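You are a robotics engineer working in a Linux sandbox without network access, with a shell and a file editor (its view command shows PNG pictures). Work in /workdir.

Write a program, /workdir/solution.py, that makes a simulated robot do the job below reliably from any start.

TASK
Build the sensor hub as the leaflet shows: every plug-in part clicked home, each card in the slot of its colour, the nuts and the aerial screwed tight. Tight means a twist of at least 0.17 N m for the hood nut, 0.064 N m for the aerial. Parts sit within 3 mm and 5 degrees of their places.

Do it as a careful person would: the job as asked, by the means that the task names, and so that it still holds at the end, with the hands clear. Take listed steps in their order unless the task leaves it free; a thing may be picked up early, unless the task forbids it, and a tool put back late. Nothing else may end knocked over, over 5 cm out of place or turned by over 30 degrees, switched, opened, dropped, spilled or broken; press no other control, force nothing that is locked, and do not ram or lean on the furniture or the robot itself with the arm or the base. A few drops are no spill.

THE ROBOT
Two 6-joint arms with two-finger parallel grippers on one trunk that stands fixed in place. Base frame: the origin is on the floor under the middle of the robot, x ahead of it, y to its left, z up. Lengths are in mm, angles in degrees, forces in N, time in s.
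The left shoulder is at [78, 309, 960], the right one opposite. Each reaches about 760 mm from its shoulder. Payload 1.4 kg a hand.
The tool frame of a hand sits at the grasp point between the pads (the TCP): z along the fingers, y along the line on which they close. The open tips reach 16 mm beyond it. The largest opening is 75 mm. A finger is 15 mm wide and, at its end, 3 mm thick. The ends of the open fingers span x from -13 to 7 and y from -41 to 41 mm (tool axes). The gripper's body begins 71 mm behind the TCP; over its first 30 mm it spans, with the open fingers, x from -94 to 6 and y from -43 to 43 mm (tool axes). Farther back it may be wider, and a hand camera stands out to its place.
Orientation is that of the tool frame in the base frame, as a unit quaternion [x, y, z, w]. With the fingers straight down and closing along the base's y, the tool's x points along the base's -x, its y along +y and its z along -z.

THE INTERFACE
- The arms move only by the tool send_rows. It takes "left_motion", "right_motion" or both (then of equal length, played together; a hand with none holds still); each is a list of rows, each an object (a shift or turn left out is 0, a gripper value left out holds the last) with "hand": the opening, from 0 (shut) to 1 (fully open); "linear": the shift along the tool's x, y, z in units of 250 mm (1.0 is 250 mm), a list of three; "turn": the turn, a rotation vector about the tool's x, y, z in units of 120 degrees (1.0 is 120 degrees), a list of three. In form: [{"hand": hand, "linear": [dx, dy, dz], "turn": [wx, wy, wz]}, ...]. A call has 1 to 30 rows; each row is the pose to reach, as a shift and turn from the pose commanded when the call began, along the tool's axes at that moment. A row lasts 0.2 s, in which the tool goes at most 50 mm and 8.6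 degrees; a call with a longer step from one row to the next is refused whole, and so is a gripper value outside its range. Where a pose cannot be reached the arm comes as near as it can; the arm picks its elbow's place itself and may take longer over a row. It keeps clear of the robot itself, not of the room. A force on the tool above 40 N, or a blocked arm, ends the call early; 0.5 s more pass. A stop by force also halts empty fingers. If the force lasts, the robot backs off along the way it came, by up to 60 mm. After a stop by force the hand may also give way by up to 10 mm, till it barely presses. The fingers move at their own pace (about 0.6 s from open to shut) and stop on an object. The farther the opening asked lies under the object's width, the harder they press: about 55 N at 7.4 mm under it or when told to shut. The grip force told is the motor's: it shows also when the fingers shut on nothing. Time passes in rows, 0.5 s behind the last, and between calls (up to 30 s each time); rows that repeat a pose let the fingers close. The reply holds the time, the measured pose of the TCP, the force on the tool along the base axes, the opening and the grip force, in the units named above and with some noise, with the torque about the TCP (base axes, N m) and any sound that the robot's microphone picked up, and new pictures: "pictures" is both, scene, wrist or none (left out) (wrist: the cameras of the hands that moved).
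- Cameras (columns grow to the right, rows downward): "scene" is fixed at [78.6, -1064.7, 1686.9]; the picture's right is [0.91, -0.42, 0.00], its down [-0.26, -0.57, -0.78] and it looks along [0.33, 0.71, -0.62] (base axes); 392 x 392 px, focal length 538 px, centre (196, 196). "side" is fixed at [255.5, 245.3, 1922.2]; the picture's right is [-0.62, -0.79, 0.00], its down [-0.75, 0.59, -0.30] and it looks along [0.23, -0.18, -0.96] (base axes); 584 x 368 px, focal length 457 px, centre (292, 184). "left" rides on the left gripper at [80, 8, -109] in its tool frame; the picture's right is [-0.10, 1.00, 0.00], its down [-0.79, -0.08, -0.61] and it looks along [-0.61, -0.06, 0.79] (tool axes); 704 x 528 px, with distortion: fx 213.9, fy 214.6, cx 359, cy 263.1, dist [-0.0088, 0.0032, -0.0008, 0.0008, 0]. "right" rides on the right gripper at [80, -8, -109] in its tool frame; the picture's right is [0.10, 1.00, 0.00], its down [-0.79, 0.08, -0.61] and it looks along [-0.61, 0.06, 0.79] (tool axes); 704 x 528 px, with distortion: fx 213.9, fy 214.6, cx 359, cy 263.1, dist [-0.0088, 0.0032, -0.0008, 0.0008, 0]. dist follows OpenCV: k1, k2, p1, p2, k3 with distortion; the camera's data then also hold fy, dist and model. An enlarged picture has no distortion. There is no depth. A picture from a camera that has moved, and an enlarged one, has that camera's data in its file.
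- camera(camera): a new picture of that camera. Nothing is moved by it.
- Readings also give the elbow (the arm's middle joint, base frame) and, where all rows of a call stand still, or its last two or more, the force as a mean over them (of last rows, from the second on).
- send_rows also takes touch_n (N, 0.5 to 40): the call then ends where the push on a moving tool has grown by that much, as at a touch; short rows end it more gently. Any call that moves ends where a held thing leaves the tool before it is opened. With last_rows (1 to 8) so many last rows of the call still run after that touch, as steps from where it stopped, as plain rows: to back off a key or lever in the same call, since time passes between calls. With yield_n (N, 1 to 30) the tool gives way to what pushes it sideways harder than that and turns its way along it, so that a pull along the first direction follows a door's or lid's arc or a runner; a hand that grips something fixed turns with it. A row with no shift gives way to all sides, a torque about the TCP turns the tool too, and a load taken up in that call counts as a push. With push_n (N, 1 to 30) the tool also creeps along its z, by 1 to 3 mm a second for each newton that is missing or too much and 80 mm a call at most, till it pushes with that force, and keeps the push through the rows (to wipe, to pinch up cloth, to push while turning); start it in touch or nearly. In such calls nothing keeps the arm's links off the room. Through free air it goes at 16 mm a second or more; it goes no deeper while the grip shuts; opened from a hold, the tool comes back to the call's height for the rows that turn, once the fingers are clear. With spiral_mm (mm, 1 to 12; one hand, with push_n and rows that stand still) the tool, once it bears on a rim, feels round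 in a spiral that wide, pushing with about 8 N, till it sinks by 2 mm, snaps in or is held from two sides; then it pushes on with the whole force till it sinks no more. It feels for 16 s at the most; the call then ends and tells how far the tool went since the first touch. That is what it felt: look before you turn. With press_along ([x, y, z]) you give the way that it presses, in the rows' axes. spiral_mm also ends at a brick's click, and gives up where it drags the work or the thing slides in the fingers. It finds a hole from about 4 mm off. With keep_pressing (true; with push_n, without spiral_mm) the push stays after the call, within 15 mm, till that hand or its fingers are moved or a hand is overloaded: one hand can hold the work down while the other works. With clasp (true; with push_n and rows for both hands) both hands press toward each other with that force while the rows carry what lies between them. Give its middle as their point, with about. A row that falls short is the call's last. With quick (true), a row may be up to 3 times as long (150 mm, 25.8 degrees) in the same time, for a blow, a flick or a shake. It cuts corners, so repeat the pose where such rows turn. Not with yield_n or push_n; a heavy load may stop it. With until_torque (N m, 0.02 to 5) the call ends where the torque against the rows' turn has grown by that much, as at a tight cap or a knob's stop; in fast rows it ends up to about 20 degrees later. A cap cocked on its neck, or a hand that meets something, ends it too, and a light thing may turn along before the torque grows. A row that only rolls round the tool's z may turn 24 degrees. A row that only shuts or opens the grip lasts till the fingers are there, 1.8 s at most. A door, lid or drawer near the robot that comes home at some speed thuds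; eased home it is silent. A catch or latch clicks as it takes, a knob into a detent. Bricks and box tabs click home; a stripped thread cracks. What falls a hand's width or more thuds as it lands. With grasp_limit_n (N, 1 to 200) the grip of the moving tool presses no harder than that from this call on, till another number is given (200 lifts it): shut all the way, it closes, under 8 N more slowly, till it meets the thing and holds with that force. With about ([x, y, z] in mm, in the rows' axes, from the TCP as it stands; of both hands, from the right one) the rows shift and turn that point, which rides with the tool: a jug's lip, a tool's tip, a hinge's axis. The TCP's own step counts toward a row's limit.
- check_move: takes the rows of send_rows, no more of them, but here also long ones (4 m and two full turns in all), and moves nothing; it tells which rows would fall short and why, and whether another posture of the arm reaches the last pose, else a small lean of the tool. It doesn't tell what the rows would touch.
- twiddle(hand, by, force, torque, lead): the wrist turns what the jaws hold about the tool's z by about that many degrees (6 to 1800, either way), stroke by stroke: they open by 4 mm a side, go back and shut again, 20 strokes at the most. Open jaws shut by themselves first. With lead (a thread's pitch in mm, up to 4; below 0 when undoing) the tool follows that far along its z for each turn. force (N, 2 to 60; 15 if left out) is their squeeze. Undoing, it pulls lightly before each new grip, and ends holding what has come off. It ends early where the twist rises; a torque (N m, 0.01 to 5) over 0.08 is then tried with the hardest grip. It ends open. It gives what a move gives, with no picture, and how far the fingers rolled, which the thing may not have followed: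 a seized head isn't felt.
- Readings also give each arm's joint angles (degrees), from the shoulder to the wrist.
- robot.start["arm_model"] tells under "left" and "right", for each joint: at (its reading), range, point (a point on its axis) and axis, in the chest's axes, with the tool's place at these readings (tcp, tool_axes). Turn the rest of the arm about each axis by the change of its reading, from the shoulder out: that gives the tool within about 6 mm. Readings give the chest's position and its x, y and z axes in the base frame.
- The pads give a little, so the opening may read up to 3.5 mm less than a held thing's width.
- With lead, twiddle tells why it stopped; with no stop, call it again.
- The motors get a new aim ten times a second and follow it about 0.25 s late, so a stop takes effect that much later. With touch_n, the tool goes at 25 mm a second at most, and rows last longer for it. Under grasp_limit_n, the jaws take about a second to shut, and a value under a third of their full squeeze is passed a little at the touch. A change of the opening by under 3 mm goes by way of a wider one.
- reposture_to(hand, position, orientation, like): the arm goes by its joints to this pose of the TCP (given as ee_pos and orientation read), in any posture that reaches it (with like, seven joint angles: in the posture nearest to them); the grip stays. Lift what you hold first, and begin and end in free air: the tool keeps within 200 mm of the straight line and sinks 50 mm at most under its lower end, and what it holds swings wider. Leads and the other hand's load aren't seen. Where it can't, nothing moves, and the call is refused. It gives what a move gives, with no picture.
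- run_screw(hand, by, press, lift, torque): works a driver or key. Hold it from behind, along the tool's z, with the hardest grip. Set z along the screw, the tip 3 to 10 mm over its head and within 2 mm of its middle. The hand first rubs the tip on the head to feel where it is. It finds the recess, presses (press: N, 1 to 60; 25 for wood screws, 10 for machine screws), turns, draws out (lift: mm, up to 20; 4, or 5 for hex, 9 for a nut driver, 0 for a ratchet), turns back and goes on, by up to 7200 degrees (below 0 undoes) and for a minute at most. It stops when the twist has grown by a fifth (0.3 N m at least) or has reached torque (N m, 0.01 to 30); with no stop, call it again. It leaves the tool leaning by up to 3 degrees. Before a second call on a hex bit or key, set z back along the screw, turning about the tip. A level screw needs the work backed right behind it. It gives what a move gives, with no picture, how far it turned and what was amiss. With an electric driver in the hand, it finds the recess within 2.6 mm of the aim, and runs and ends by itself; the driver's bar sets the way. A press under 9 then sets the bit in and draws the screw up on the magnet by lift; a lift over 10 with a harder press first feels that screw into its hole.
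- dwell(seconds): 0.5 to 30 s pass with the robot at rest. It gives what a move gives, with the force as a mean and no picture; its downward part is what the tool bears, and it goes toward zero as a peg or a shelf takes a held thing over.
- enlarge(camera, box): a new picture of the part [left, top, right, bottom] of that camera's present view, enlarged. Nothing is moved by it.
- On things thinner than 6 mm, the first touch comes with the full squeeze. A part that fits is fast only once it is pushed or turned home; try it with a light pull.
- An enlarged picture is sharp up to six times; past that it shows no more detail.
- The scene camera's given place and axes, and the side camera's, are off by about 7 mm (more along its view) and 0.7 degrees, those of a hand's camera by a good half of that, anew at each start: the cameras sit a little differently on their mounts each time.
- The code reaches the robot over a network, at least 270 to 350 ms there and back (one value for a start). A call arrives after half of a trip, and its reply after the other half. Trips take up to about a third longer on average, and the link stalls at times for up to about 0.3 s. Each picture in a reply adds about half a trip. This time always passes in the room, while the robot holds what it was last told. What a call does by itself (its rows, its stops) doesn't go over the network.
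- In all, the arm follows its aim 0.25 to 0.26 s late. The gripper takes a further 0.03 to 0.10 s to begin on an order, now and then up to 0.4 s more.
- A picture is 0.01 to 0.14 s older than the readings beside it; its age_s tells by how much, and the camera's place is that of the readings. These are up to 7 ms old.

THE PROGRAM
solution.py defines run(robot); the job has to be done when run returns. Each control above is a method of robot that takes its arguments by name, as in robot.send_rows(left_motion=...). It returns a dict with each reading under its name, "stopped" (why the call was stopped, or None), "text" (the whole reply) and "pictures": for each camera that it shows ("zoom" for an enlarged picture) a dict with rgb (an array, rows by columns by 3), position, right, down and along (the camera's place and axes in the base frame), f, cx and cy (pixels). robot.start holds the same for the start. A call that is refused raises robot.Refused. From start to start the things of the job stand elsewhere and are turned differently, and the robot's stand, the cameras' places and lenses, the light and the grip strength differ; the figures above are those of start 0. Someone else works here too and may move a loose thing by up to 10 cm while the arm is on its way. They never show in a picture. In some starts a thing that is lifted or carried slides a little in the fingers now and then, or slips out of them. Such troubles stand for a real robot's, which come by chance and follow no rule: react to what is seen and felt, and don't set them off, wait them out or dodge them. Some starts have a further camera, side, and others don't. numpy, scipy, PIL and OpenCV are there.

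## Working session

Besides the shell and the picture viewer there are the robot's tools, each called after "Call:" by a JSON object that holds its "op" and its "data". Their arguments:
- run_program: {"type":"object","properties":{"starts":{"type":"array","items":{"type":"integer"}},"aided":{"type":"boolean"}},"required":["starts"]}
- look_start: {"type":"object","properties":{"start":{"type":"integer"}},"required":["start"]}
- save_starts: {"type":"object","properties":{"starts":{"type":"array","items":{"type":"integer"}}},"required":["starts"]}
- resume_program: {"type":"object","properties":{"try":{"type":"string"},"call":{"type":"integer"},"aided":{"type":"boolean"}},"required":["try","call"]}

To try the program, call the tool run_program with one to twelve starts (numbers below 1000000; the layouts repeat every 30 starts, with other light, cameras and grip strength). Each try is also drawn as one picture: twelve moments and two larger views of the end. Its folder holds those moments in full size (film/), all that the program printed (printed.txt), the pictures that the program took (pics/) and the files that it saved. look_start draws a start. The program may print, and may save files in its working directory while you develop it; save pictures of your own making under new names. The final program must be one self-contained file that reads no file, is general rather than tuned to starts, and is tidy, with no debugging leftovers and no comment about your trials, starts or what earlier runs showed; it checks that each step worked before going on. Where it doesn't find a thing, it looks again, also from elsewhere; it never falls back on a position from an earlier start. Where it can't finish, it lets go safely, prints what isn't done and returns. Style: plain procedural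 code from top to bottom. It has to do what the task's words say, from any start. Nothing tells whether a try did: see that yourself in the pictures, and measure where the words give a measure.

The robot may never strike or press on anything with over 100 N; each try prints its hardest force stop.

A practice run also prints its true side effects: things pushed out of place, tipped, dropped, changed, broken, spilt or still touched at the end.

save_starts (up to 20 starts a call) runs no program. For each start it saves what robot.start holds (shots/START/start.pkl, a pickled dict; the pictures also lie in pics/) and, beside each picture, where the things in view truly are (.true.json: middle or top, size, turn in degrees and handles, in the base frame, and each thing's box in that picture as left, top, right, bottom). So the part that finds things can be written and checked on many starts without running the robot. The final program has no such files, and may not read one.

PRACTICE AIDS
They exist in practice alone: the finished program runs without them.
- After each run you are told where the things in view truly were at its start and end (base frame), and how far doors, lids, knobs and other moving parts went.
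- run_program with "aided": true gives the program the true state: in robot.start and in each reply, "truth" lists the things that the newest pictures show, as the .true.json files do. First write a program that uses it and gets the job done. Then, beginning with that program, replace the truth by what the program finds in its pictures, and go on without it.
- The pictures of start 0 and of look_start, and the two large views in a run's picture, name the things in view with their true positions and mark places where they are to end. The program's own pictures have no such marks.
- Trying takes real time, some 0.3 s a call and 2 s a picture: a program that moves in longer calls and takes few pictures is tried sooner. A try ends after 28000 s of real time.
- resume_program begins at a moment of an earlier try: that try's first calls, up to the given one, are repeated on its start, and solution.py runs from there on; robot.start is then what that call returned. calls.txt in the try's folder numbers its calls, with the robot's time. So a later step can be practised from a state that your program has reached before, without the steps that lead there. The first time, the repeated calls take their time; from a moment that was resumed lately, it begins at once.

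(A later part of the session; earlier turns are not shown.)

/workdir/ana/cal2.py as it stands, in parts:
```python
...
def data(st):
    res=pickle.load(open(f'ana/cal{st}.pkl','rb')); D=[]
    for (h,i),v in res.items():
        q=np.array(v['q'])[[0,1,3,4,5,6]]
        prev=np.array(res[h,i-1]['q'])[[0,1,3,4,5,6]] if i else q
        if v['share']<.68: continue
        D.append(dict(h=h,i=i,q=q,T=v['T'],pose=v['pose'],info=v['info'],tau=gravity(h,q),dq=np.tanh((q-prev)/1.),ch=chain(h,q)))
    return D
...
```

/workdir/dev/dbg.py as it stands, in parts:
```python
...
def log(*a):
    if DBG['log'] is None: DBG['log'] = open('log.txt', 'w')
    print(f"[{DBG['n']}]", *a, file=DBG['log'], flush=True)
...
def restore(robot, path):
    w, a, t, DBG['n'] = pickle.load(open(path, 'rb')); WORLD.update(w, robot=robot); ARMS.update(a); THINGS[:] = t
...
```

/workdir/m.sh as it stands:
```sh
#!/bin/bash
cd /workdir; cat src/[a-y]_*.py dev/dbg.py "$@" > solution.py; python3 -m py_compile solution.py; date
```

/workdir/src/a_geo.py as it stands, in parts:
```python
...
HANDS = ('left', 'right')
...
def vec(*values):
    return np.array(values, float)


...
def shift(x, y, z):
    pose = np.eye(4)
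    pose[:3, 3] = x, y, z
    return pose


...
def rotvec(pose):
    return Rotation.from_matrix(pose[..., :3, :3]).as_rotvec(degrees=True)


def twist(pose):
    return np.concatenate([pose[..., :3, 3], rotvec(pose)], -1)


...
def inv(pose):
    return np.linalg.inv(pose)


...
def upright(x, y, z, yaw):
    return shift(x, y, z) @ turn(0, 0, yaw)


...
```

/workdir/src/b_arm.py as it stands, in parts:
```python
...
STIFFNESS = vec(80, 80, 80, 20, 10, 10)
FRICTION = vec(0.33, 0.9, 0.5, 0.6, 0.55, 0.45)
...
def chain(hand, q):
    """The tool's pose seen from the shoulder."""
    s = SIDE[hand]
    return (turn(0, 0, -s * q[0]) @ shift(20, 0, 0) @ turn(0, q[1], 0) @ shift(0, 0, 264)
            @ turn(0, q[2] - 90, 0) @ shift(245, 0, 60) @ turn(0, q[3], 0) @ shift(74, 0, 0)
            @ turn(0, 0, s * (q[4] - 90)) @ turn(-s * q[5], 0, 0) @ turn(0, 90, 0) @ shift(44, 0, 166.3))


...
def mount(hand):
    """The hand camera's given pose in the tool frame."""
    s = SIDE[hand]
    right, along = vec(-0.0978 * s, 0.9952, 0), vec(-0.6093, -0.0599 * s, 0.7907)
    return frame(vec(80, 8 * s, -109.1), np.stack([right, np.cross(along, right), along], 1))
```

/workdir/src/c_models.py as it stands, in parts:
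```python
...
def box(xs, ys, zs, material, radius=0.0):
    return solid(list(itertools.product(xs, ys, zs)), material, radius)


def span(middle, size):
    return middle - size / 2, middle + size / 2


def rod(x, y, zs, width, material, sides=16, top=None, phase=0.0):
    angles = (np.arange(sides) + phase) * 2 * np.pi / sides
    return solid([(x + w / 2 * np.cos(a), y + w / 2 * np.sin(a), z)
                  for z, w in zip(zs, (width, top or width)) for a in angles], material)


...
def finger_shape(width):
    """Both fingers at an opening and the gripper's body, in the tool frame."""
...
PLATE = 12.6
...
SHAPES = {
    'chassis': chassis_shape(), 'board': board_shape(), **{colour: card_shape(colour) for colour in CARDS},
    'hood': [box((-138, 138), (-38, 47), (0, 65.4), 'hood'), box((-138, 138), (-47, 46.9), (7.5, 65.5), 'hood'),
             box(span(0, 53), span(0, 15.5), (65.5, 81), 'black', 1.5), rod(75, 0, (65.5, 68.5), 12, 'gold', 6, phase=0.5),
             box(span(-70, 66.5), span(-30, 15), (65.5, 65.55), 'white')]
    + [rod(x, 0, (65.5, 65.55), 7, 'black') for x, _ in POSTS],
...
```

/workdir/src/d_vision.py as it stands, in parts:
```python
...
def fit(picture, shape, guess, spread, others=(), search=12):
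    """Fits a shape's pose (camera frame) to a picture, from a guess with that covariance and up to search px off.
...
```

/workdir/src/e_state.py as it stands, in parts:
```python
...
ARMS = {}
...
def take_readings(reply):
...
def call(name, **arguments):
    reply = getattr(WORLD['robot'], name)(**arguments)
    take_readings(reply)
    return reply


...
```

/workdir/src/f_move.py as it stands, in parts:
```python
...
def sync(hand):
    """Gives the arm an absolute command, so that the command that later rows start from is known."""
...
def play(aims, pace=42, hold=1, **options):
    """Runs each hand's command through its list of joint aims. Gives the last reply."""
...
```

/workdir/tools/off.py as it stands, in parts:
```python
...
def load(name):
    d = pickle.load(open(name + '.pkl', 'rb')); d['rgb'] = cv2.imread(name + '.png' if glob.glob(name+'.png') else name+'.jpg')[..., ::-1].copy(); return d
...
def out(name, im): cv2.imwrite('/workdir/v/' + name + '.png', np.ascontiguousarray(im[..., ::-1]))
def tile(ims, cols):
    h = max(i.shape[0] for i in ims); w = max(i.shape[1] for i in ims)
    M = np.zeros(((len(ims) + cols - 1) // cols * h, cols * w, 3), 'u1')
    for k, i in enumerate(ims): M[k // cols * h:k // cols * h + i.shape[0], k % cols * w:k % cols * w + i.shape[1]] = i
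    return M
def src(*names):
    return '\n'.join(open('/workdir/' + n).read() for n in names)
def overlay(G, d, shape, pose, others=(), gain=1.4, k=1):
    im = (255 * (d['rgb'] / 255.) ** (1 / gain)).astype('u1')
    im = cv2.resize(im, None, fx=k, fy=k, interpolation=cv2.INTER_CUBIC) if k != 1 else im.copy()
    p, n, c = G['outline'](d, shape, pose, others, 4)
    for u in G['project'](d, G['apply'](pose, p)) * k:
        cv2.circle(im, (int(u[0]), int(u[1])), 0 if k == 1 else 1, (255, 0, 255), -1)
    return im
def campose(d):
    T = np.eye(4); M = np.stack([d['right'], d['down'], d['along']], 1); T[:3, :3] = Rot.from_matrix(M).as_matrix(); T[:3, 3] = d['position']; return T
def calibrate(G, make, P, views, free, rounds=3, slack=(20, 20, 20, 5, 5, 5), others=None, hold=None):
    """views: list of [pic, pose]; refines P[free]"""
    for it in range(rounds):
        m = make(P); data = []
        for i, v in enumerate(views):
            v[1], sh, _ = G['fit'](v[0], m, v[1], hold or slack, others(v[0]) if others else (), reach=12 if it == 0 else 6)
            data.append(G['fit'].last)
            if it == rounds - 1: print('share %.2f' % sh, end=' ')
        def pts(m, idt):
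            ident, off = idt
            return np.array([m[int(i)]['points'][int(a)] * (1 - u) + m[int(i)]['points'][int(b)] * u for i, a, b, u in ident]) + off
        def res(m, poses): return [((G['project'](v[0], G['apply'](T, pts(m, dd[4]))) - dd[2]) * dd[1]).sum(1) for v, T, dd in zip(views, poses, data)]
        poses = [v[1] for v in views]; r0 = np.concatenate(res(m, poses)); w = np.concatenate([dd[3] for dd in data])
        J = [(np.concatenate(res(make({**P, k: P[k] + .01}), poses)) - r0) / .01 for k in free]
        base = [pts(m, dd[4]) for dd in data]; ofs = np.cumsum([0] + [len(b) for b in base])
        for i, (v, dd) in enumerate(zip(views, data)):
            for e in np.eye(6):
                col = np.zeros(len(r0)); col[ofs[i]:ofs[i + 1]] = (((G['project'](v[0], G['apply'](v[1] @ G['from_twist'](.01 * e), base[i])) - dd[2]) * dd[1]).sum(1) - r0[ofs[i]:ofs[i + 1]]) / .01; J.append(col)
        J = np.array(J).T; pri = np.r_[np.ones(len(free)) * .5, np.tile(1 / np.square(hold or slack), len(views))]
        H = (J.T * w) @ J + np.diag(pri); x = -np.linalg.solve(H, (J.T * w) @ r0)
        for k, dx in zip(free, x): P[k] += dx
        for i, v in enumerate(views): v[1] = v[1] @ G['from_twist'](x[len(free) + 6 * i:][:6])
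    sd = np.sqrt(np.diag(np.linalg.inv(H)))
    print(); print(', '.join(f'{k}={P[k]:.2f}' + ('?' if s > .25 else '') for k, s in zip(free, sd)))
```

Call:
{"op": "resume_program", "data": {"try": "012_start16", "call": 43}}

```text
start 16: the program ran to its end; ended at 124 s after 44 calls; force stops 0; side effects: hub board is still touched; picture: runs/013_start16/film.png
truly, at the start (base frame, mm): hub chassis middle [462.0, 80.0, 786.0], turned -80.0 degrees; main board middle [551.0, 410.0, 765.0], turned -85.0 degrees; hub hood middle [549.0, -247.0, 780.0], turned -177.0 degrees; blue sensor card middle [325.0, 292.0, 744.0], turned -103.0 degrees; yellow sensor card middle [380.0, 585.0, 744.0], turned 113.0 degrees; red sensor card middle [434.0, 376.0, 752.0], turned -178.0 degrees; relay middle [287.0, 366.0, 753.0], turned 73.0 degrees; relay middle [328.0, 16.0, 753.0], turned 40.0 degrees; relay middle [279.0, 200.0, 753.0], turned -36.0 degrees; fuse carrier middle [336.0, 352.0, 749.0], turned -146.0 degrees; fuse carrier middle [296.0, 110.0, 749.0], turned 27.0 degrees; flex connector middle [424.0, -347.0, 759.0], turned 89.0 degrees; flex connector middle [352.0, -112.0, 759.0], turned 177.0 degrees; flex connector middle [293.0, -24.0, 759.0], turned 180.0 degrees; flex connector middle [467.0, -384.0, 759.0], turned -71.0 degrees; terminal plug middle [613.0, 55.0, 749.0], turned 154.0 degrees
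truly, at the end (base frame, mm): hub chassis middle [462.0, 80.0, 786.0], turned -80.0 degrees; main board middle [408.0, 192.0, 902.0], turned -63.0 degrees; hub hood middle [549.0, -247.0, 780.0], turned -177.0 degrees; blue sensor card middle [325.0, 292.0, 744.0], turned -103.0 degrees; yellow sensor card middle [380.0, 585.0, 744.0], turned 113.0 degrees; red sensor card middle [434.0, 376.0, 752.0], turned -178.0 degrees; relay middle [287.0, 366.0, 753.0], turned 73.0 degrees; relay middle [328.0, 16.0, 753.0], turned 40.0 degrees; relay middle [279.0, 200.0, 753.0], turned -36.0 degrees; fuse carrier middle [336.0, 352.0, 749.0], turned -146.0 degrees; fuse carrier middle [296.0, 110.0, 749.0], turned 27.0 degrees; flex connector middle [424.0, -347.0, 759.0], turned 89.0 degrees; flex connector middle [352.0, -112.0, 759.0], turned 177.0 degrees; flex connector middle [293.0, -24.0, 759.0], turned 180.0 degrees; flex connector middle [467.0, -384.0, 759.0], turned -71.0 degrees; terminal plug middle [613.0, 55.0, 749.0], turned 154.0 degrees
```

```bash
cd /workdir; ls runs | tail -2; cat runs/013*/log.txt | cut -c1-220
```

```text
012_start16
013_start16
[44] move       t 66.9 q [ 31.4  54.1  46.2  78.7  88.7 -45.7] lag [ 0.1  0.9 -1.6  0.8  0.6  0.4] F [ 0.5  0.  -2. ]
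[45] dwell      t 68.7 q [ 31.4  54.1  46.2  78.7  88.7 -45.7] lag [ 0.1  0.9 -1.6  0.8  0.6  0.4] F [ 0.51 -0.13 -1.15]
[46] dwell      t 70.5 q [ 31.4  54.1  46.2  78.7  88.7 -45.7] lag [ 0.1  0.9 -1.6  0.8  0.6  0.4] F [ 0.16 -0.28 -0.98]
[47] dwell      t 72.3 q [ 31.4  54.1  46.3  78.7  88.7 -45.6] lag [ 0.1  0.9 -1.7  0.8  0.6  0.3] F [ 0.46 -0.16 -1.09]
[48] zero       t 73.3 q [ 31.4  54.1  46.3  78.7  88.7 -45.6] lag [ 0.1  0.9 -1.7  0.8  0.6  0.3] F [ 0.09 -0.1  -1.2 ]
[49] zero       t 74.4 q [ 31.4  54.1  46.3  78.7  88.7 -45.6] lag [ 0.1  0.9 -1.7  0.8  0.6  0.3] F [ 0.08 -0.34 -1.34]
[50] zero       t 75.4 q [ 31.4  54.1  46.3  78.7  88.7 -45.6] lag [ 0.1  0.9 -1.7  0.8  0.6  0.3] F [ 0.19 -0.02 -0.75]
[51] j1         t 76.4 q [ 31.6  54.2  46.1  78.8  88.6 -45.5] lag [ 0.4  0.8 -1.5  0.7  0.7  0.2] F [-1.3  1.4 -1.9]
[52] j1         t 77.5 q [ 31.2  54.3  46.1  78.8  88.6 -45.5] lag [-0.2  0.7 -1.5  0.7  0.7  0.2] F [-2.6  1.3 -1.2]
[53] j1         t 78.5 q [ 31.6  54.2  46.1  78.8  88.6 -45.5] lag [ 0.4  0.8 -1.5  0.7  0.7  0.2] F [-1.6  1.8 -2.1]
[54] j1         t 79.6 q [ 31.2  54.4  46.   78.8  88.6 -45.5] lag [-0.2  0.6 -1.4  0.7  0.7  0.2] F [-3.4  2.1 -1.9]
[55] j3         t 80.6 q [ 31.5  54.9  45.7  79.   88.7 -45.4] lag [ 0.   0.1 -0.6  0.5  0.6  0.1] F [-5.   3.5 -2.5]
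[56] j3         t 81.6 q [ 31.4  54.9  45.8  79.   88.7 -45.5] lag [ 0.1  0.1 -0.2  0.5  0.6  0.2] F [-0.8 -0.3 -2.1]
[57] j3         t 82.6 q [ 31.5  54.9  45.9  79.   88.7 -45.5] lag [0.  0.1 0.2 0.5 0.6 0.2] F [ 1.1  0.  -1.3]
[58] j3         t 83.8 q [ 31.3  55.   46.9  79.5  88.6 -45.5] lag [ 0.2  0.  -0.3  0.   0.7  0.2] F [-4.8  3.6 -2. ]
[59] zero       t 85.4 q [ 31.5  55.   46.9  79.4  88.7 -45.5] lag [ 0.   0.  -0.3  0.1  0.6  0.2] F [-2.56  1.72 -2.28]
[60] zero       t 87.0 q [ 31.5  55.   46.8  79.4  88.7 -45.5] lag [ 0.   0.  -0.2  0.1  0.6  0.2] F [-2.43  1.36 -2.1 ]
[61] j3h        t 88.6 q [ 31.4  55.2  46.3  79.5  88.7 -45.5] lag [ 0.1 -0.2 -0.2  0.   0.6  0.2] F [-2.55  1.5  -2.12]
[62] j3h        t 90.2 q [ 31.4  55.3  45.8  79.3  88.8 -45.5] lag [ 0.1 -0.3 -0.2  0.2  0.5  0.2] F [ 0.55 -0.6  -1.76]
[63] j3h        t 91.8 q [ 31.5  55.3  45.8  79.4  88.8 -45.5] lag [ 0.  -0.3 -0.7  0.1  0.5  0.2] F [-2.41  1.6  -2.41]
[64] j3h        t 93.4 q [ 31.5  55.3  45.4  79.4  88.9 -45.4] lag [ 0.  -0.3 -0.8  0.1  0.4  0.1] F [-0.52  0.41 -1.85]
[65] sync       t 94.5 q [ 31.4  55.3  45.4  79.3  88.7 -45.4] lag [0.1 0.  0.  0.1 0.2 0. ] F [-0.6  0.3 -1.5]
[66] move       t 96.7 q [ 20.3  31.5  80.   70.1  88.9 -40.1] lag [-0.3 -1.5  0.  -0.1  0.1  0.1] F [ 3.6 -1.1 -1.6]
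[67] dwell      t 98.5 q [ 20.3  31.5  80.   70.2  88.9 -40.1] lag [-0.3 -1.5  0.  -0.2  0.1  0.1] F [ 2.07 -0.99 -1.39]
[68] dwell      t 100.3 q [ 20.3  31.5  80.   70.2  88.9 -40.1] lag [-0.3 -1.5  0.  -0.2  0.1  0.1] F [ 1.96 -0.83 -1.34]
[69] dwell      t 102.1 q [ 20.3  31.5  80.   70.2  88.9 -40.1] lag [-0.3 -1.5  0.  -0.2  0.1  0.1] F [ 2.11 -0.74 -1.27]
[70] zero       t 103.2 q [ 20.3  31.5  80.   70.2  88.9 -40.1] lag [-0.3 -1.5  0.  -0.2  0.1  0.1] F [ 2.2  -1.08 -1.54]
[71] zero       t 104.2 q [ 20.3  31.5  80.   70.2  88.9 -40.1] lag [-0.3 -1.5  0.  -0.2  0.1  0.1] F [ 1.6  -0.74 -1.27]
[72] zero       t 105.2 q [ 20.3  31.4  80.   70.2  88.9 -40.1] lag [-0.3 -1.4  0.  -0.2  0.1  0.1] F [ 2.12 -0.75 -1.64]
[73] j1         t 106.2 q [ 20.4  31.4  80.1  70.2  88.8 -40.1] lag [ 0.1 -1.4 -0.1 -0.2  0.2  0.1] F [ 1.5 -1.1 -1.4]
[74] j1         t 107.2 q [ 19.7  31.3  80.2  69.9  88.9 -40.1] lag [-0.2 -1.3 -0.2  0.1  0.1  0.1] F [ 2.3 -1.7 -0.6]
[75] j1         t 108.3 q [ 20.1  31.3  80.3  69.9  88.8 -40.1] lag [ 0.4 -1.3 -0.3  0.1  0.2  0.1] F [ 1.8  0.2 -1.3]
[76] j1         t 109.3 q [ 19.8  31.3  80.3  69.9  88.9 -40. ] lag [-0.3 -1.3 -0.3  0.1  0.1  0. ] F [ 1.5 -1.8 -1.9]
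[77] j3         t 110.3 q [ 19.9  31.2  80.4  69.9  88.8 -40. ] lag [ 0.1 -1.2  0.1  0.1  0.2  0. ] F [ 3.1 -1.8 -1.7]
[78] j3         t 111.4 q [ 20.   31.2  80.6  70.   88.9 -40. ] lag [ 0.  -1.2  0.4  0.   0.1  0. ] F [ 1.   0.4 -1.4]
[79] j3         t 112.4 q [ 19.9  31.1  81.9  69.8  88.9 -40.1] lag [ 0.1 -1.1 -0.4  0.2  0.1  0.1] F [ 1.1  0.3 -1.9]
[80] j3         t 113.4 q [ 20.   31.1  82.   69.8  88.9 -40. ] lag [ 0.  -1.1  0.   0.2  0.1  0. ] F [ 1.4  0.1 -2.2]
[81] zero       t 115.0 q [ 20.   31.1  82.   69.8  88.9 -40. ] lag [ 0.  -1.1  0.   0.2  0.1  0. ] F [ 1.37 -0.5  -1.58]
[82] zero       t 116.7 q [ 20.   31.1  82.   69.8  88.9 -40. ] lag [ 0.  -1.1  0.   0.2  0.1  0. ] F [ 1.25 -0.35 -1.47]
[83] j3h        t 118.3 q [ 20.   31.1  82.   69.7  88.8 -40. ] lag [ 0.  -1.1 -0.5  0.3  0.2  0. ] F [-0.36  0.38 -2.27]
[84] j3h        t 119.9 q [ 20.   31.1  81.9  69.6  88.9 -40. ] lag [ 0.  -1.1 -0.9  0.4  0.1  0. ] F [ 0.02 -0.05 -2.17]
[85] j3h        t 121.5 q [ 19.9  31.   81.6  69.5  88.8 -40. ] lag [ 0.1 -1.  -1.1  0.5  0.2  0. ] F [ 0.35  0.09 -2.42]
[86] j3h        t 123.2 q [ 19.9  31.   81.1  69.5  88.8 -40. ] lag [ 0.1 -1.  -1.1  0.5  0.2  0. ] F [-0.58  0.28 -2.53]
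[87] sync       t 124.2 q [ 19.9  31.1  81.2  69.4  88.8 -40. ] lag [ 0.  -0.1 -0.1  0.1  0.   0. ] F [ 0.6  0.  -1. ]
[87] CHECKPOINT end 87
```

```bash
cd /workdir; cat > tools/tq.py <<'E'
import sys; sys.path.insert(0,'/workdir/tools'); from off import *
exec(src('src/a_geo.py','src/b_arm.py'))
np.set_printoptions(formatter={'float':lambda x:'%5.2f'%x})
C=pickle.load(open(glob.glob(f'/workdir/runs/{sys.argv[1]}*')[0]+'/calls.pkl','rb')); h=sys.argv[2]; a,b,o=map(int,sys.argv[3:6])
for i,c in enumerate(C):
    r=c[2]
    if h+'_ee_pos' in r and a<=i+1+o<=b and c[3][h]['aim'] is not None:
        q=np.delete(r[h+'_joint angles'],2); T=chain(h,q)
        J=np.array([np.r_[(chain(h,q+.01*e)-T)[:3,3]/1000*180/np.pi,rotvec(chain(h,q+.01*e)@inv(T))] for e in np.eye(6)]).T*100
        F=r.get(h+'_mean force',r[h+'_contact_force'])
        tau=-J.T@np.r_[F,r[h+'_wrist_torque']]
        print(i+1+o,'q',q,'lag',c[3][h]['aim']-q,'from force',np.degrees(tau/STIFFNESS))
E
python3 tools/tq.py 013 left 47 86 43
```

```text
47 q [31.40 54.10 46.30 78.70 88.70 -45.60] lag [ 0.10  0.90 -1.70  0.80  0.60  0.30] from force [ 0.02 -0.33 -0.11  0.37  0.26  0.16]
48 q [31.40 54.10 46.30 78.70 88.70 -45.60] lag [ 0.10  0.90 -1.70  0.80  0.60  0.30] from force [-0.02 -0.37 -0.17  0.17  0.31  0.07]
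49 q [31.40 54.10 46.30 78.70 88.70 -45.60] lag [ 0.10  0.90 -1.70  0.80  0.60  0.30] from force [-0.11 -0.42 -0.19  0.22  0.51  0.17]
50 q [31.40 54.10 46.30 78.70 88.70 -45.60] lag [ 0.10  0.90 -1.70  0.80  0.60  0.30] from force [ 0.00 -0.23 -0.10  0.15  0.07  0.22]
51 q [31.60 54.20 46.10 78.80 88.60 -45.50] lag [ 0.40  0.80 -1.50  0.70  0.70  0.20] from force [ 0.16 -0.71 -0.62 -1.20 -0.10  0.10]
52 q [31.20 54.30 46.10 78.80 88.60 -45.50] lag [-0.20  0.70 -1.50  0.70  0.70  0.20] from force [-0.03 -0.49 -0.62 -1.75  0.28 -0.49]
53 q [31.60 54.20 46.10 78.80 88.60 -45.50] lag [ 0.40  0.80 -1.50  0.70  0.70  0.20] from force [ 0.28 -0.80 -0.73 -1.51 -0.25 -0.35]
54 q [31.20 54.40 46.00 78.80 88.60 -45.50] lag [-0.20  0.60 -1.40  0.70  0.70  0.20] from force [ 0.08 -0.80 -0.95 -2.58  0.35 -0.65]
55 q [31.50 54.90 45.70 79.00 88.70 -45.40] lag [ 0.00  0.10 -0.60  0.50  0.60  0.10] from force [ 0.21 -1.12 -1.40 -4.02  0.19 -0.79]
56 q [31.40 54.90 45.80 79.00 88.70 -45.50] lag [ 0.10  0.10 -0.20  0.50  0.60  0.20] from force [-0.21 -0.71 -0.44 -0.26  0.94 -0.21]
57 q [31.50 54.90 45.90 79.00 88.70 -45.50] lag [ 0.00  0.10  0.20  0.50  0.60  0.20] from force [ 0.17 -0.36 -0.06  0.74 -0.39  0.27]
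58 q [31.30 55.00 46.90 79.50 88.60 -45.50] lag [ 0.20  0.00 -0.30  0.00  0.70  0.20] from force [ 0.32 -0.95 -1.28 -3.83 -0.23 -1.06]
59 q [31.50 55.00 46.90 79.40 88.70 -45.50] lag [ 0.00  0.00 -0.30  0.10  0.60  0.20] from force [ 0.10 -0.86 -0.84 -1.79  0.54 -0.50]
60 q [31.50 55.00 46.80 79.40 88.70 -45.50] lag [ 0.00  0.00 -0.20  0.10  0.60  0.20] from force [ 0.04 -0.78 -0.76 -1.58  0.51 -0.67]
61 q [31.40 55.20 46.30 79.50 88.70 -45.50] lag [ 0.10 -0.20 -0.20  0.00  0.60  0.20] from force [ 0.07 -0.81 -0.80 -1.74  0.35 -0.75]
62 q [31.40 55.30 45.80 79.30 88.80 -45.50] lag [ 0.10 -0.30 -0.20  0.20  0.50  0.20] from force [-0.10 -0.52 -0.16  0.65  0.43  0.16]
63 q [31.50 55.30 45.80 79.40 88.80 -45.50] lag [ 0.00 -0.30 -0.70  0.10  0.50  0.20] from force [ 0.08 -0.89 -0.83 -1.67  0.17 -0.43]
64 q [31.50 55.30 45.40 79.40 88.90 -45.40] lag [ 0.00 -0.30 -0.80  0.10  0.40  0.10] from force [-0.00 -0.63 -0.42 -0.35  0.23  0.24]
65 q [31.40 55.30 45.40 79.30 88.70 -45.40] lag [ 0.10  0.00  0.00  0.10  0.20  0.00] from force [-0.01 -0.49 -0.33 -0.26  0.20 -0.06]
66 q [20.30 31.50 80.00 70.10 88.90 -40.10] lag [-0.30 -1.50  0.00 -0.10  0.10  0.10] from force [-0.02 -0.31  0.46  2.61 -0.00  0.77]
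67 q [20.30 31.50 80.00 70.20 88.90 -40.10] lag [-0.30 -1.50  0.00 -0.20  0.10  0.10] from force [-0.10 -0.28  0.23  1.69  0.36  0.34]
68 q [20.30 31.50 80.00 70.20 88.90 -40.10] lag [-0.30 -1.50  0.00 -0.20  0.10  0.10] from force [-0.06 -0.28  0.19  1.53  0.29  0.28]
69 q [20.30 31.50 80.00 70.20 88.90 -40.10] lag [-0.30 -1.50  0.00 -0.20  0.10  0.10] from force [-0.02 -0.26  0.22  1.58  0.22  0.26]
70 q [20.30 31.50 80.00 70.20 88.90 -40.10] lag [-0.30 -1.50  0.00 -0.20  0.10  0.10] from force [-0.12 -0.31  0.24  1.82  0.59  0.48]
71 q [20.30 31.50 80.00 70.20 88.90 -40.10] lag [-0.30 -1.50  0.00 -0.20  0.10  0.10] from force [-0.08 -0.27  0.14  1.29  0.11  0.38]
72 q [20.30 31.40 80.00 70.20 88.90 -40.10] lag [-0.30 -1.40  0.00 -0.20  0.10  0.10] from force [-0.03 -0.35  0.17  1.64  0.20  0.38]
73 q [20.40 31.40 80.10 70.20 88.80 -40.10] lag [ 0.10 -1.40 -0.10 -0.20  0.20  0.10] from force [-0.14 -0.30  0.13  1.34  0.72  0.03]
74 q [19.70 31.30 80.20 69.90 88.90 -40.10] lag [-0.20 -1.30 -0.20  0.10  0.10  0.10] from force [-0.26 -0.09  0.41  1.82  0.84  0.23]
75 q [20.10 31.30 80.30 69.90 88.80 -40.10] lag [ 0.40 -1.30 -0.30  0.10  0.20  0.10] from force [ 0.19 -0.28  0.11  1.19 -0.97  0.36]
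76 q [19.80 31.30 80.30 69.90 88.90 -40.00] lag [-0.30 -1.30 -0.30  0.10  0.10  0.00] from force [-0.34 -0.41  0.10  1.57  1.55  0.06]
77 q [19.90 31.20 80.40 69.90 88.80 -40.00] lag [ 0.10 -1.20  0.10  0.10  0.20  0.00] from force [-0.23 -0.30  0.44  2.61  0.78  0.46]
78 q [20.00 31.20 80.60 70.00 88.90 -40.00] lag [ 0.00 -1.20  0.40  0.00  0.10  0.00] from force [ 0.17 -0.30 -0.04  0.78 -0.47  0.28]
79 q [19.90 31.10 81.90 69.80 88.90 -40.10] lag [ 0.10 -1.10 -0.40  0.20  0.10  0.10] from force [ 0.18 -0.42 -0.09  0.89 -0.30  0.07]
80 q [20.00 31.10 82.00 69.80 88.90 -40.00] lag [ 0.00 -1.10  0.00  0.20  0.10  0.00] from force [ 0.13 -0.49 -0.07  1.14 -0.22  0.29]
81 q [20.00 31.10 82.00 69.80 88.90 -40.00] lag [ 0.00 -1.10  0.00  0.20  0.10  0.00] from force [-0.02 -0.33  0.06  1.19  0.11  0.19]
82 q [20.00 31.10 82.00 69.80 88.90 -40.00] lag [ 0.00 -1.10  0.00  0.20  0.10  0.00] from force [-0.01 -0.33  0.03  1.01  0.03  0.35]
83 q [20.00 31.10 82.00 69.70 88.80 -40.00] lag [ 0.00 -1.10 -0.50  0.30  0.20  0.00] from force [ 0.05 -0.55 -0.41  0.05 -0.14  0.10]
84 q [20.00 31.10 81.90 69.60 88.90 -40.00] lag [ 0.00 -1.10 -0.90  0.40  0.10  0.00] from force [-0.02 -0.53 -0.31  0.29  0.29  0.08]
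85 q [19.90 31.00 81.60 69.50 88.80 -40.00] lag [ 0.10 -1.00 -1.10  0.50  0.20  0.00] from force [ 0.03 -0.60 -0.31  0.44 -0.00  0.28]
86 q [19.90 31.00 81.10 69.50 88.80 -40.00] lag [ 0.10 -1.00 -1.10  0.50  0.20  0.00] from force [ 0.01 -0.64 -0.50 -0.12 -0.03  0.04]
```

```bash
cd /workdir; cat > dev/t2.py <<'E'
def main(robot):
    restore(robot, '/workdir/runs/012_start16/ck_held.pkl'); take_readings(robot.start)
    play({'left': [vec(ARMS['left']['aim'][0], 50, 45, 80, 89, ARMS['left']['aim'][5])]})
    for q0 in (vec(0, 30, 80, 70, 89, -40), vec(0, 52, 48, 79, 89, -40)):
        play({h: [q0] for h in HANDS})
        for j in (1, 2, 3):
            for h in HANDS: sync(h)
            rows = []
            for d in [.2] * 13 + [-.2] * 20 + [.2] * 10:
                play({h: [ARMS[h]['aim'] + d * np.eye(6)[j]] for h in HANDS}, hold=0)
                rows.append([ARMS[h]['aim'] - ARMS[h]['q'] for h in HANDS] + [ARMS[h]['q'] for h in HANDS])
            rows = np.array(rows)
            for k, h in enumerate(HANDS):
                log(h[0], j, 'lag', ' '.join('%d' % round(10 * v) for v in rows[:, k, j]), '| others moved', np.ptp(rows[:, 2 + k], axis=0))
E
./m.sh dev/t2.py
```

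```text
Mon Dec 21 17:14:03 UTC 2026
```

Call:
{"op": "resume_program", "data": {"try": "012_start16", "call": 43}}

```text
start 16: the program ran to its end; ended at 355 s after 273 calls; force stops 0; side effects: hub board is still touched; picture: runs/014_start16/film.png
truly, at the start (base frame, mm): hub chassis middle [462.0, 80.0, 786.0], turned -80.0 degrees; main board middle [551.0, 410.0, 765.0], turned -85.0 degrees; hub hood middle [549.0, -247.0, 780.0], turned -177.0 degrees; blue sensor card middle [325.0, 292.0, 744.0], turned -103.0 degrees; yellow sensor card middle [380.0, 585.0, 744.0], turned 113.0 degrees; red sensor card middle [434.0, 376.0, 752.0], turned -178.0 degrees; relay middle [287.0, 366.0, 753.0], turned 73.0 degrees; relay middle [328.0, 16.0, 753.0], turned 40.0 degrees; relay middle [279.0, 200.0, 753.0], turned -36.0 degrees; fuse carrier middle [336.0, 352.0, 749.0], turned -146.0 degrees; fuse carrier middle [296.0, 110.0, 749.0], turned 27.0 degrees; flex connector middle [424.0, -347.0, 759.0], turned 89.0 degrees; flex connector middle [352.0, -112.0, 759.0], turned 177.0 degrees; flex connector middle [293.0, -24.0, 759.0], turned 180.0 degrees; flex connector middle [467.0, -384.0, 759.0], turned -71.0 degrees; terminal plug middle [613.0, 55.0, 749.0], turned 154.0 degrees
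truly, at the end (base frame, mm): hub chassis middle [462.0, 80.0, 786.0], turned -80.0 degrees; main board middle [502.0, 316.0, 870.0], turned -43.0 degrees; hub hood middle [549.0, -247.0, 780.0], turned -177.0 degrees; blue sensor card middle [325.0, 292.0, 744.0], turned -103.0 degrees; yellow sensor card middle [380.0, 585.0, 744.0], turned 113.0 degrees; red sensor card middle [434.0, 376.0, 752.0], turned -178.0 degrees; relay middle [287.0, 366.0, 753.0], turned 73.0 degrees; relay middle [328.0, 16.0, 753.0], turned 40.0 degrees; relay middle [279.0, 200.0, 753.0], turned -36.0 degrees; fuse carrier middle [336.0, 352.0, 749.0], turned -146.0 degrees; fuse carrier middle [296.0, 110.0, 749.0], turned 27.0 degrees; flex connector middle [424.0, -347.0, 759.0], turned 89.0 degrees; flex connector middle [352.0, -112.0, 759.0], turned 177.0 degrees; flex connector middle [293.0, -24.0, 759.0], turned 180.0 degrees; flex connector middle [467.0, -384.0, 759.0], turned -71.0 degrees; terminal plug middle [613.0, 55.0, 749.0], turned 154.0 degrees
```

```bash
cd /workdir; cat runs/014*/log.txt | cut -c1-260
```

```text
[90] l 1 lag 1 3 5 2 4 6 1 3 5 3 5 3 5 2 1 -1 -4 -5 -7 -9 -11 -12 -14 -15 -16 -18 -11 -13 -14 -16 -18 -19 -14 -11 -9 -7 -5 -4 -2 0 1 1 2 | others moved [0.2 2.3 0.3 0.6 0.1 0. ]
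[90] r 1 lag 3 4 6 8 8 8 10 5 7 7 8 9 10 8 6 4 2 0 -2 -4 -6 -8 -9 -11 -9 -10 -12 -11 -13 -13 -13 -13 -8 -6 -4 -2 0 2 3 5 6 4 6 | others moved [0.3 2.2 0.4 0.4 0.1 0.1]
[135] l 2 lag -1 -1 -3 -2 -1 -4 -2 -3 -4 -2 0 2 3 1 -1 -3 -5 -5 -7 -9 -8 -9 -7 -7 -9 -10 -7 -9 -10 -4 -6 -5 -7 -5 -3 -2 0 2 4 0 0 -3 -1 | others moved [0.3 0.2 3.  0.4 0.1 0. ]
[135] r 2 lag 2 -3 -1 -1 -1 -2 0 -1 -3 -1 0 1 3 1 -1 -2 -2 -4 -2 -1 -1 0 -2 -3 -5 -3 -4 -3 -4 -3 -5 -3 -4 -1 1 1 -1 1 0 2 2 2 0 | others moved [0.2 0.1 3.4 0.4 0.1 0.1]
[180] l 3 lag 2 4 4 5 7 9 11 6 8 10 12 7 7 6 4 3 0 3 1 2 0 1 0 0 -2 -3 -4 -6 1 2 -2 -3 -5 -3 0 4 4 5 5 8 9 6 9 | others moved [0.3 0.3 0.7 3.1 0.  0. ]
[180] r 3 lag 2 3 0 1 3 3 5 5 8 6 5 7 9 7 4 1 0 -2 -5 -1 -3 -5 -2 -5 -7 -5 -6 -5 -7 -6 -7 -8 -6 -4 -3 0 0 3 2 3 0 3 5 | others moved [0.2 0.1 0.3 2.7 0.1 0.1]
[226] l 1 lag 1 3 5 -2 0 2 5 -1 -1 2 -3 -1 0 -2 -3 -5 -7 -9 -11 -12 -14 -17 -19 -16 -18 -19 -17 -19 -22 -14 -16 -18 -12 -9 -8 -6 -4 -2 0 -1 1 4 5 | others moved [0.1 2.9 1.3 1.1 0.1 0.1]
[226] r 1 lag 0 2 3 2 3 5 6 3 4 6 7 9 9 7 3 1 -1 -3 -4 -6 -8 -10 -11 -12 -15 -13 -11 -12 -11 -13 -14 -16 -15 -13 -11 -9 -7 -5 -3 -1 1 3 2 | others moved [0.2 1.8 1.4 0.6 0.2 0.1]
[271] l 2 lag -4 -3 -6 -4 -5 -6 -5 -6 -4 -6 -4 -2 0 0 -2 -8 -9 -8 -10 -11 -7 -4 -4 2 0 -8 -7 -7 -1 -3 -4 2 1 2 2 2 -6 -6 -4 0 -3 -10 -7 | others moved [0.2 0.7 4.3 0.8 0.  0. ]
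[271] r 2 lag -4 -1 1 -1 0 -1 0 -3 0 2 -2 0 2 0 6 4 2 7 4 4 2 7 1 8 5 2 -1 3 2 4 -1 0 -2 1 -3 -11 -6 -4 -1 -2 -1 1 -7 | others moved [0.3 0.2 3.7 0.8 0.1 0.1]
[316] l 3 lag 3 5 -1 2 3 5 0 2 4 7 1 3 3 2 3 2 2 -1 -3 -1 -4 -7 0 -1 -1 -4 3 2 0 -2 -4 3 2 4 7 7 10 12 6 8 6 9 9 | others moved [0.2 0.5 1.7 4.  0.1 0. ]
[316] r 3 lag 2 3 5 7 -1 1 0 3 3 3 6 -1 1 -1 1 -2 -2 -4 -6 -1 -3 -3 -3 -5 -4 -6 -7 -8 -10 3 1 -1 1 4 6 5 6 8 2 4 7 6 6 | others moved [0.3 0.3 1.5 4.1 0.1 0.1]
[316] CHECKPOINT end 316
```

```bash
cd /workdir; cat > dev/t2.py <<'E'
def raw(aims, **options):
    motions = {}
    for hand, part in aims.items():
        steps = twist(inv(chain(hand, ARMS[hand]['aim'])) @ np.array([chain(hand, q) for q in part]))
        motions[hand + '_motion'] = [{'linear': (s[:3] / 250).tolist(), 'turn': (s[3:] / 120).tolist()} for s in steps]
        ARMS[hand]['aim'] = part[-1]
    return call('send_rows', **motions, **options)
def main(robot):
    restore(robot, '/workdir/runs/012_start16/ck_held.pkl'); take_readings(robot.start)
    play({'left': [vec(ARMS['left']['aim'][0], 50, 45, 80, 89, ARMS['left']['aim'][5])]})
    rng = np.random.default_rng(0); sg = vec(1, 1, -1, 1, 1, 1)
    for q0 in (vec(0, 30, 80, 70, 89, -40), vec(0, 52, 48, 79, 89, -40)):
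        play({h: [q0] for h in HANDS})
        for h in HANDS: sync(h)
        for name, amps in (('plain', []), ('fast', np.linspace(2.5, .5, 12) * (-1) ** np.arange(12)), ('fast small', np.linspace(1.6, .6, 10) * (-1) ** np.arange(10)), ('slow', np.repeat(np.linspace(1.6, .6, 8) * (-1) ** np.arange(8), 2))):
            E = []
            for k in range(8):
                q = q0 + rng.normal(0, .5, 6)
                raw({h: [q + a * FRICTION * sg for a in amps] + [q, q] for h in HANDS})
                E.append([np.r_[q - ARMS[h]['q'], (chain(h, ARMS[h]['q']) - chain(h, q))[:3, 3]] for h in HANDS])
            for k, h in enumerate(HANDS): log(name.ljust(10), h[0], 'mean', np.mean(E, 0)[k], 'sd', np.std(E, 0)[k])
E
./m.sh dev/t2.py
```

```text
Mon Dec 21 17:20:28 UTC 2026
```

Call:
{"op": "resume_program", "data": {"try": "012_start16", "call": 43}}

```text
start 16: the program ran to its end; ended at 275 s after 71 calls; force stops 0; side effects: hub board is still touched; picture: runs/015_start16/film.png
truly, at the start (base frame, mm): hub chassis middle [462.0, 80.0, 786.0], turned -80.0 degrees; main board middle [551.0, 410.0, 765.0], turned -85.0 degrees; hub hood middle [549.0, -247.0, 780.0], turned -177.0 degrees; blue sensor card middle [325.0, 292.0, 744.0], turned -103.0 degrees; yellow sensor card middle [380.0, 585.0, 744.0], turned 113.0 degrees; red sensor card middle [434.0, 376.0, 752.0], turned -178.0 degrees; relay middle [287.0, 366.0, 753.0], turned 73.0 degrees; relay middle [328.0, 16.0, 753.0], turned 40.0 degrees; relay middle [279.0, 200.0, 753.0], turned -36.0 degrees; fuse carrier middle [336.0, 352.0, 749.0], turned -146.0 degrees; fuse carrier middle [296.0, 110.0, 749.0], turned 27.0 degrees; flex connector middle [424.0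, -347.0, 759.0], turned 89.0 degrees; flex connector middle [352.0, -112.0, 759.0], turned 177.0 degrees; flex connector middle [293.0, -24.0, 759.0], turned 180.0 degrees; flex connector middle [467.0, -384.0, 759.0], turned -71.0 degrees; terminal plug middle [613.0, 55.0, 749.0], turned 154.0 degrees
truly, at the end (base frame, mm): hub chassis middle [462.0, 80.0, 786.0], turned -80.0 degrees; main board middle [510.0, 313.0, 878.0], turned -43.0 degrees; hub hood middle [549.0, -247.0, 780.0], turned -177.0 degrees; blue sensor card middle [325.0, 292.0, 744.0], turned -103.0 degrees; yellow sensor card middle [380.0, 585.0, 744.0], turned 113.0 degrees; red sensor card middle [434.0, 376.0, 752.0], turned -178.0 degrees; relay middle [287.0, 366.0, 753.0], turned 73.0 degrees; relay middle [328.0, 16.0, 753.0], turned 40.0 degrees; relay middle [279.0, 200.0, 753.0], turned -36.0 degrees; fuse carrier middle [336.0, 352.0, 749.0], turned -146.0 degrees; fuse carrier middle [296.0, 110.0, 749.0], turned 27.0 degrees; flex connector middle [424.0, -347.0, 759.0], turned 89.0 degrees; flex connector middle [352.0, -112.0, 759.0], turned 177.0 degrees; flex connector middle [293.0, -24.0, 759.0], turned 180.0 degrees; flex connector middle [467.0, -384.0, 759.0], turned -71.0 degrees; terminal plug middle [613.0, 55.0, 749.0], turned 154.0 degrees
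```

```bash
cd /workdir; cat runs/015*/log.txt | cut -c1-260
```

```text
[55] plain      l mean [ 0.04 -0.93 -0.36  0.39  0.11  0.08 -0.71  0.01 -7.29] sd [0.26 0.25 0.32 0.35 0.26 0.11 2.79 1.81 1.86]
[55] plain      r mean [ 0.12  0.2   0.08  0.05  0.35 -0.01  0.7   0.24  1.33] sd [0.29 0.26 0.31 0.32 0.21 0.28 2.2  1.74 1.65]
[63] fast       l mean [-0.04 -0.53 -0.43  0.45  0.24  0.02 -0.56 -0.95 -5.24] sd [0.07 0.09 0.15 0.17 0.08 0.06 0.45 0.52 0.21]
[63] fast       r mean [-0.04 -0.11 -0.21  0.07 -0.08 -0.03 -0.74  0.02 -1.45] sd [0.11 0.14 0.19 0.15 0.1  0.13 0.77 0.6  0.47]
[71] fast small l mean [ 0.04 -0.56 -0.39  0.42  0.25  0.03 -0.47 -0.46 -5.24] sd [0.07 0.18 0.18 0.07 0.05 0.06 0.67 0.47 0.73]
[71] fast small r mean [-0.09 -0.15 -0.1  -0.   -0.07 -0.02 -0.55  0.39 -1.26] sd [0.07 0.1  0.13 0.11 0.06 0.19 0.59 0.38 0.72]
[79] slow       l mean [-0.04 -0.56 -0.39  0.45  0.24 -0.04 -0.36 -0.96 -5.22] sd [0.07 0.09 0.22 0.2  0.07 0.11 0.54 0.43 0.87]
[79] slow       r mean [-0.09 -0.08 -0.16  0.08 -0.06  0.03 -0.4   0.37 -1.13] sd [0.07 0.13 0.17 0.11 0.05 0.1  0.78 0.55 0.99]
[90] plain      l mean [-0.01 -0.54  0.02  0.06  0.42  0.04 -0.22 -1.31 -4.23] sd [0.2  0.65 0.43 0.66 0.34 0.31 1.77 1.78 3.98]
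[90] plain      r mean [-0.04 -0.13 -0.18  0.08  0.18  0.09 -0.41  0.79 -1.82] sd [0.23 0.72 0.39 0.39 0.39 0.39 1.33 1.86 5.01]
[98] fast       l mean [ 0.02 -0.54 -0.62  0.44  0.21  0.1  -1.19 -0.4  -6.8 ] sd [0.03 0.12 0.3  0.21 0.06 0.17 0.83 0.25 1.43]
[98] fast       r mean [ 0.03 -0.08 -0.26  0.07 -0.06  0.06 -0.81 -0.47 -1.59] sd [0.05 0.21 0.23 0.14 0.07 0.12 0.73 0.45 1.74]
[106] fast small l mean [-0.02 -0.61 -0.76  0.56  0.21  0.05 -1.35 -0.75 -7.91] sd [0.05 0.22 0.35 0.17 0.07 0.13 1.   0.31 1.64]
[106] fast small r mean [ 0.05 -0.12 -0.33  0.12  0.03  0.13 -0.87 -0.39 -2.26] sd [0.05 0.14 0.31 0.25 0.08 0.1  0.94 0.44 1.25]
[114] slow       l mean [-0.01 -0.53 -0.71  0.53  0.24  0.05 -1.2  -0.73 -7.14] sd [0.06 0.18 0.31 0.22 0.07 0.1  0.59 0.41 1.99]
[114] slow       r mean [ 0.03 -0.02 -0.47  0.24  0.02  0.11 -0.85 -0.24 -2.12] sd [0.09 0.14 0.66 0.36 0.12 0.1  1.27 0.71 2.61]
[114] CHECKPOINT end 114
```

```bash
cd /workdir; export OMP_NUM_THREADS=1 OPENBLAS_NUM_THREADS=1; cat > /tmp/a.py <<'E'
import sys; sys.path.insert(0,'/workdir/tools'); from off import *
d=load('runs/012_start16/p0027')['rgb']; e=load('runs/012_start16/p0024')['rgb']; f=load('runs/012_start16/p0010')['rgb']
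z=lambda im,x,y,w,h,k: cv2.resize(im[y:y+h,x:x+w],None,fx=k,fy=k,interpolation=cv2.INTER_CUBIC)
out('a',tile([z(d,200,0,240,200,2.5),z(d,520,150,184,200,2.5),cv2.resize(e,(600,450)),cv2.resize(f,(600,450))],2))
E
python3 /tmp/a.py
```

```text
(no output)
```

View /workdir/v/a.png

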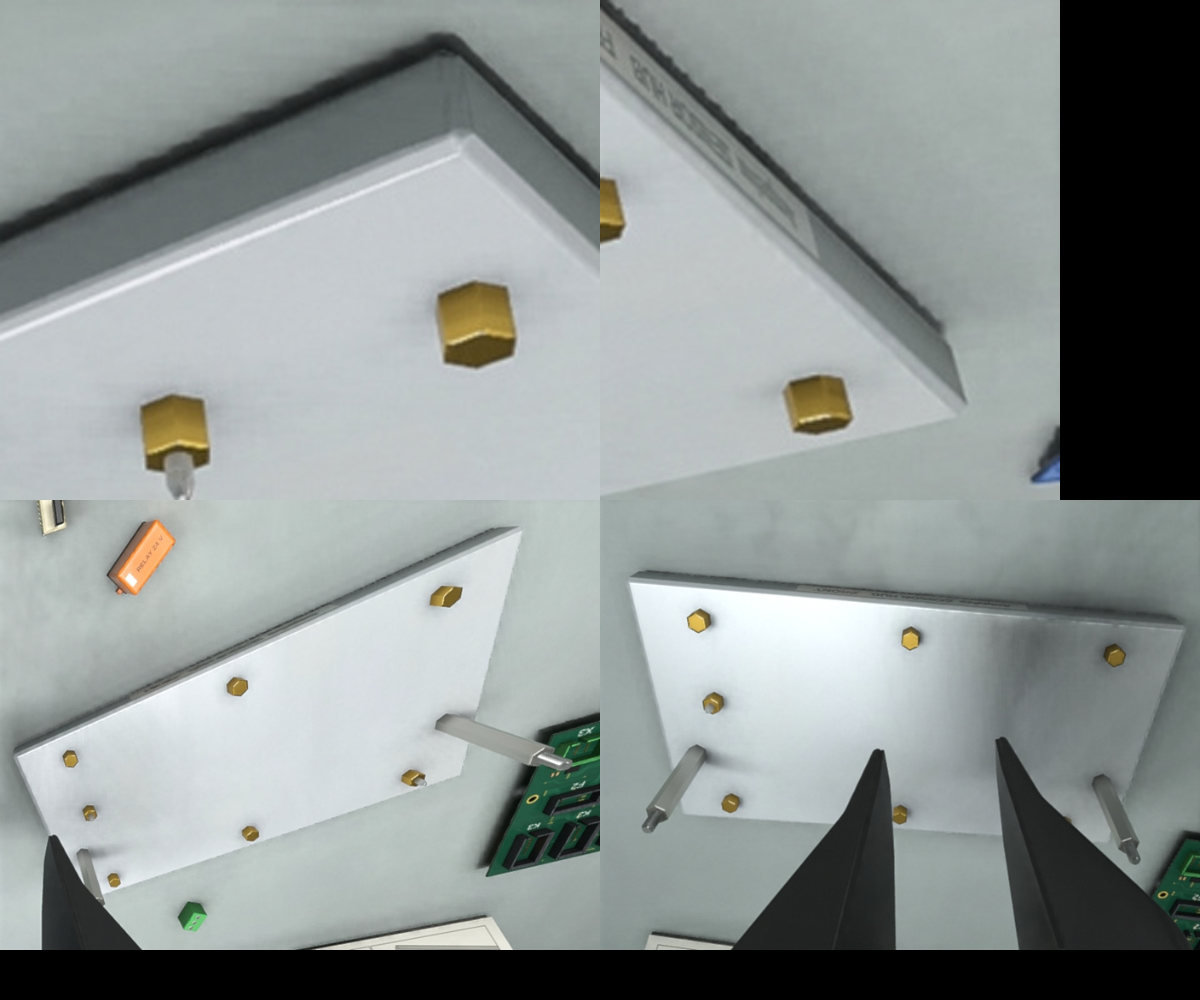

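```bash
cd /workdir; export OMP_NUM_THREADS=1 OPENBLAS_NUM_THREADS=1; python3 - <<'E'
s=open('tools/off.py').read()
s=s.replace("v[1], sh, _ = G['fit'](v[0], m, v[1], hold or slack, others(v[0]) if others else (), reach=12 if it == 0 else 6)","v[1], sh, _, _ = G['fit'](v[0], m, v[1], np.diag(np.square(hold or slack)), v[2] if len(v) > 2 else (), 12 if it == 0 else 6)")
s+='''
def logged(G, run, kind, least=.6):
    """views [picture, pose, others] of the logged fits of a kind"""
    V = []
    for folder in sorted(glob.glob(f'/workdir/runs/{run}*')):
      for n in sorted(glob.glob(folder + '/p[0-9]*.pkl')):
        for f in pickle.load(open(n, 'rb'))['fits']:
            if f['kind'] == kind and f['share'] > least:
                d = load(n[:-4]); d['name'] = n[14:-4]
                V.append([d, f['pose'], [(G['SHAPES'][a] if a else G['finger_shape'](d['width']), T) for a, T, l in f['others'] if a or l == 9]])
    return V
HEAD = src('src/a_geo.py', 'src/b_arm.py', 'src/c_models.py', 'src/d_vision.py')
'''
open('tools/off.py','w').write(s)
E
ls runs/004_start1 | grep -v pkl | tr '\n' ' '; ls runs/006_start4 | grep -v pkl | head -8| tr '\n' ' '; cat > ana/m1.py <<'E'
import sys; sys.path.insert(0,'/workdir/tools'); from off import *
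exec(HEAD); G=globals()
def ch(P):
    globals().update(P)
    feet = [(x, y) for x in (-sx, 0, sx) for y in (-sy, sy)] + [(sx, py)]
    return ([box((-145, 145), (-75, 75), (0, PLATE-1), 'table'),box(span(0,290), span(0,wy), (PLATE - 1, PLATE), 'metal', .5)]
            + [rod(x, y, (PLATE, PLATE + sh), sd, 'gold', 6, phase=0.5) for x, y in feet]
            + [rod(x, y, (PLATE + sh, PLATE + pinh), pind, 'post', 8) for x, y in ((-sx,sy),(sx,py))]
            + [rod(x, poy, (PLATE, PLATE + poh), pod, 'post', 6, phase=0.5) for x in (-pox,pox)]
            + [rod(x, poy, (PLATE + poh, PLATE + sth), std, 'post', 8) for x in (-pox,pox)])
P=dict(wy=150,sx=109,sy=58,py=-12,sh=8,sd=8.7,pinh=14,pind=4,pox=125,poy=24,pod=11.3,poh=63,sth=79,std=6)
V=logged(G,'012','chassis',.7)
for st in (4,7,16):
    res=pickle.load(open(f'ana/cal{st}.pkl','rb'))
    for (h,i),v in list(res.items())[::3]:
        if v['share']>.7:
            n=glob.glob(f'runs/006_start{st}/*{h}*{i}.pkl'); n=[a for a in n if 'fin' not in a and not a[:-4][:-len(str(i))][-1].isdigit()]
            d=load(n[0][:-4]); V.append([d,v['pose']@shift(0,0,-PLATE),[(finger_shape(75),inv(mount(h)))]])
print(len(V)); old=[v[1].copy() for v in V]
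calibrate(G,ch,P,V,list(P),rounds=3)
print([round(100*(v[1][2,3]/o[2,3]-1),1) for v,o in zip(V,old)])
def hd(P):
    globals().update(P)
    return [box((-138, 138), (-38, y1), (0, hh-.1), 'hood',r), box((-138, 138), (y0, y1-.1), (fg, hh), 'hood',r),
             box(span(0, hal), span(0, haw), (hh, hh+hah), 'black', 1.5), rod(jx, 0, (hh, hh+jh), jd, 'gold', 6, phase=0.5), rod(jx,0,(hh+jh,hh+js),jsd,'gold'),
             box(span(lx, ll), span(ly, lw), (hh, hh+.05), 'white')]+ [rod(x, 0, (hh, hh+.05), hod, 'black') for x in (-hx,hx)]
r=1
PH=dict(y0=-47,y1=47,hh=65.5,fg=7.5,hal=53,haw=15.5,hah=15.5,jx=75,jh=3,jd=12,js=12,jsd=6,lx=-70,ll=66.5,ly=-30,lw=15,hod=7,hx=125)
V=logged(G,'012','hood',.7)
for i in range(5):
    try: d=load(f'runs/004_start1/hood{i}')
    except Exception: continue
    T,sh_,_,_=fit(d,SHAPES['hood'],inv(campose(d))@upright(509,-136,740,-176),np.diag([400,400,400,16,16,16.]),(),80); print(sh_)
    if sh_>.6: V.append([d,T])
calibrate(G,hd,PH,V,list(PH),rounds=4)
out('a',tile([overlay(G,v[0],hd(PH),v[1],v[2] if len(v)>2 else ()) for v in V[:4]],2))
E
python3 ana/m1.py
```

```text
aer0.png aer1.png aer2.png bd0_1.png bd1_1.png bd2_1.png board1.png board2.png calls.txt card0.png card1.png card2.png card3.png card4.png chas1.png film film.png flex0.png flex1.png flex2.png flex3.png flex4.png fuse0.png fuse1.png fuse2.png fuse3.png fuse4.png hood0.png hood1.png hood2.png nut0.png nut1.png nut2.png nut3.png nut4.png pics post0.png post1.png printed.txt rack0.png rack1.png rack2.png relay0.png relay1.png relay2.png relay3.png relay4.png solution.py term0.png term1.png term2.png term3.png term4.png cal_left00.jpg cal_left01.jpg cal_left02.jpg cal_left03.jpg cal_left04.jpg cal_left05.jpg cal_left06.jpg cal_left07.jpg Traceback (most recent call last):
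  File "/workdir/ana/m1.py", line 18, in <module>
    d=load(n[0][:-4]); V.append([d,v['pose']@shift(0,0,-PLATE),[(finger_shape(75),inv(mount(h)))]])
           ~^^^
IndexError: list index out of range
```

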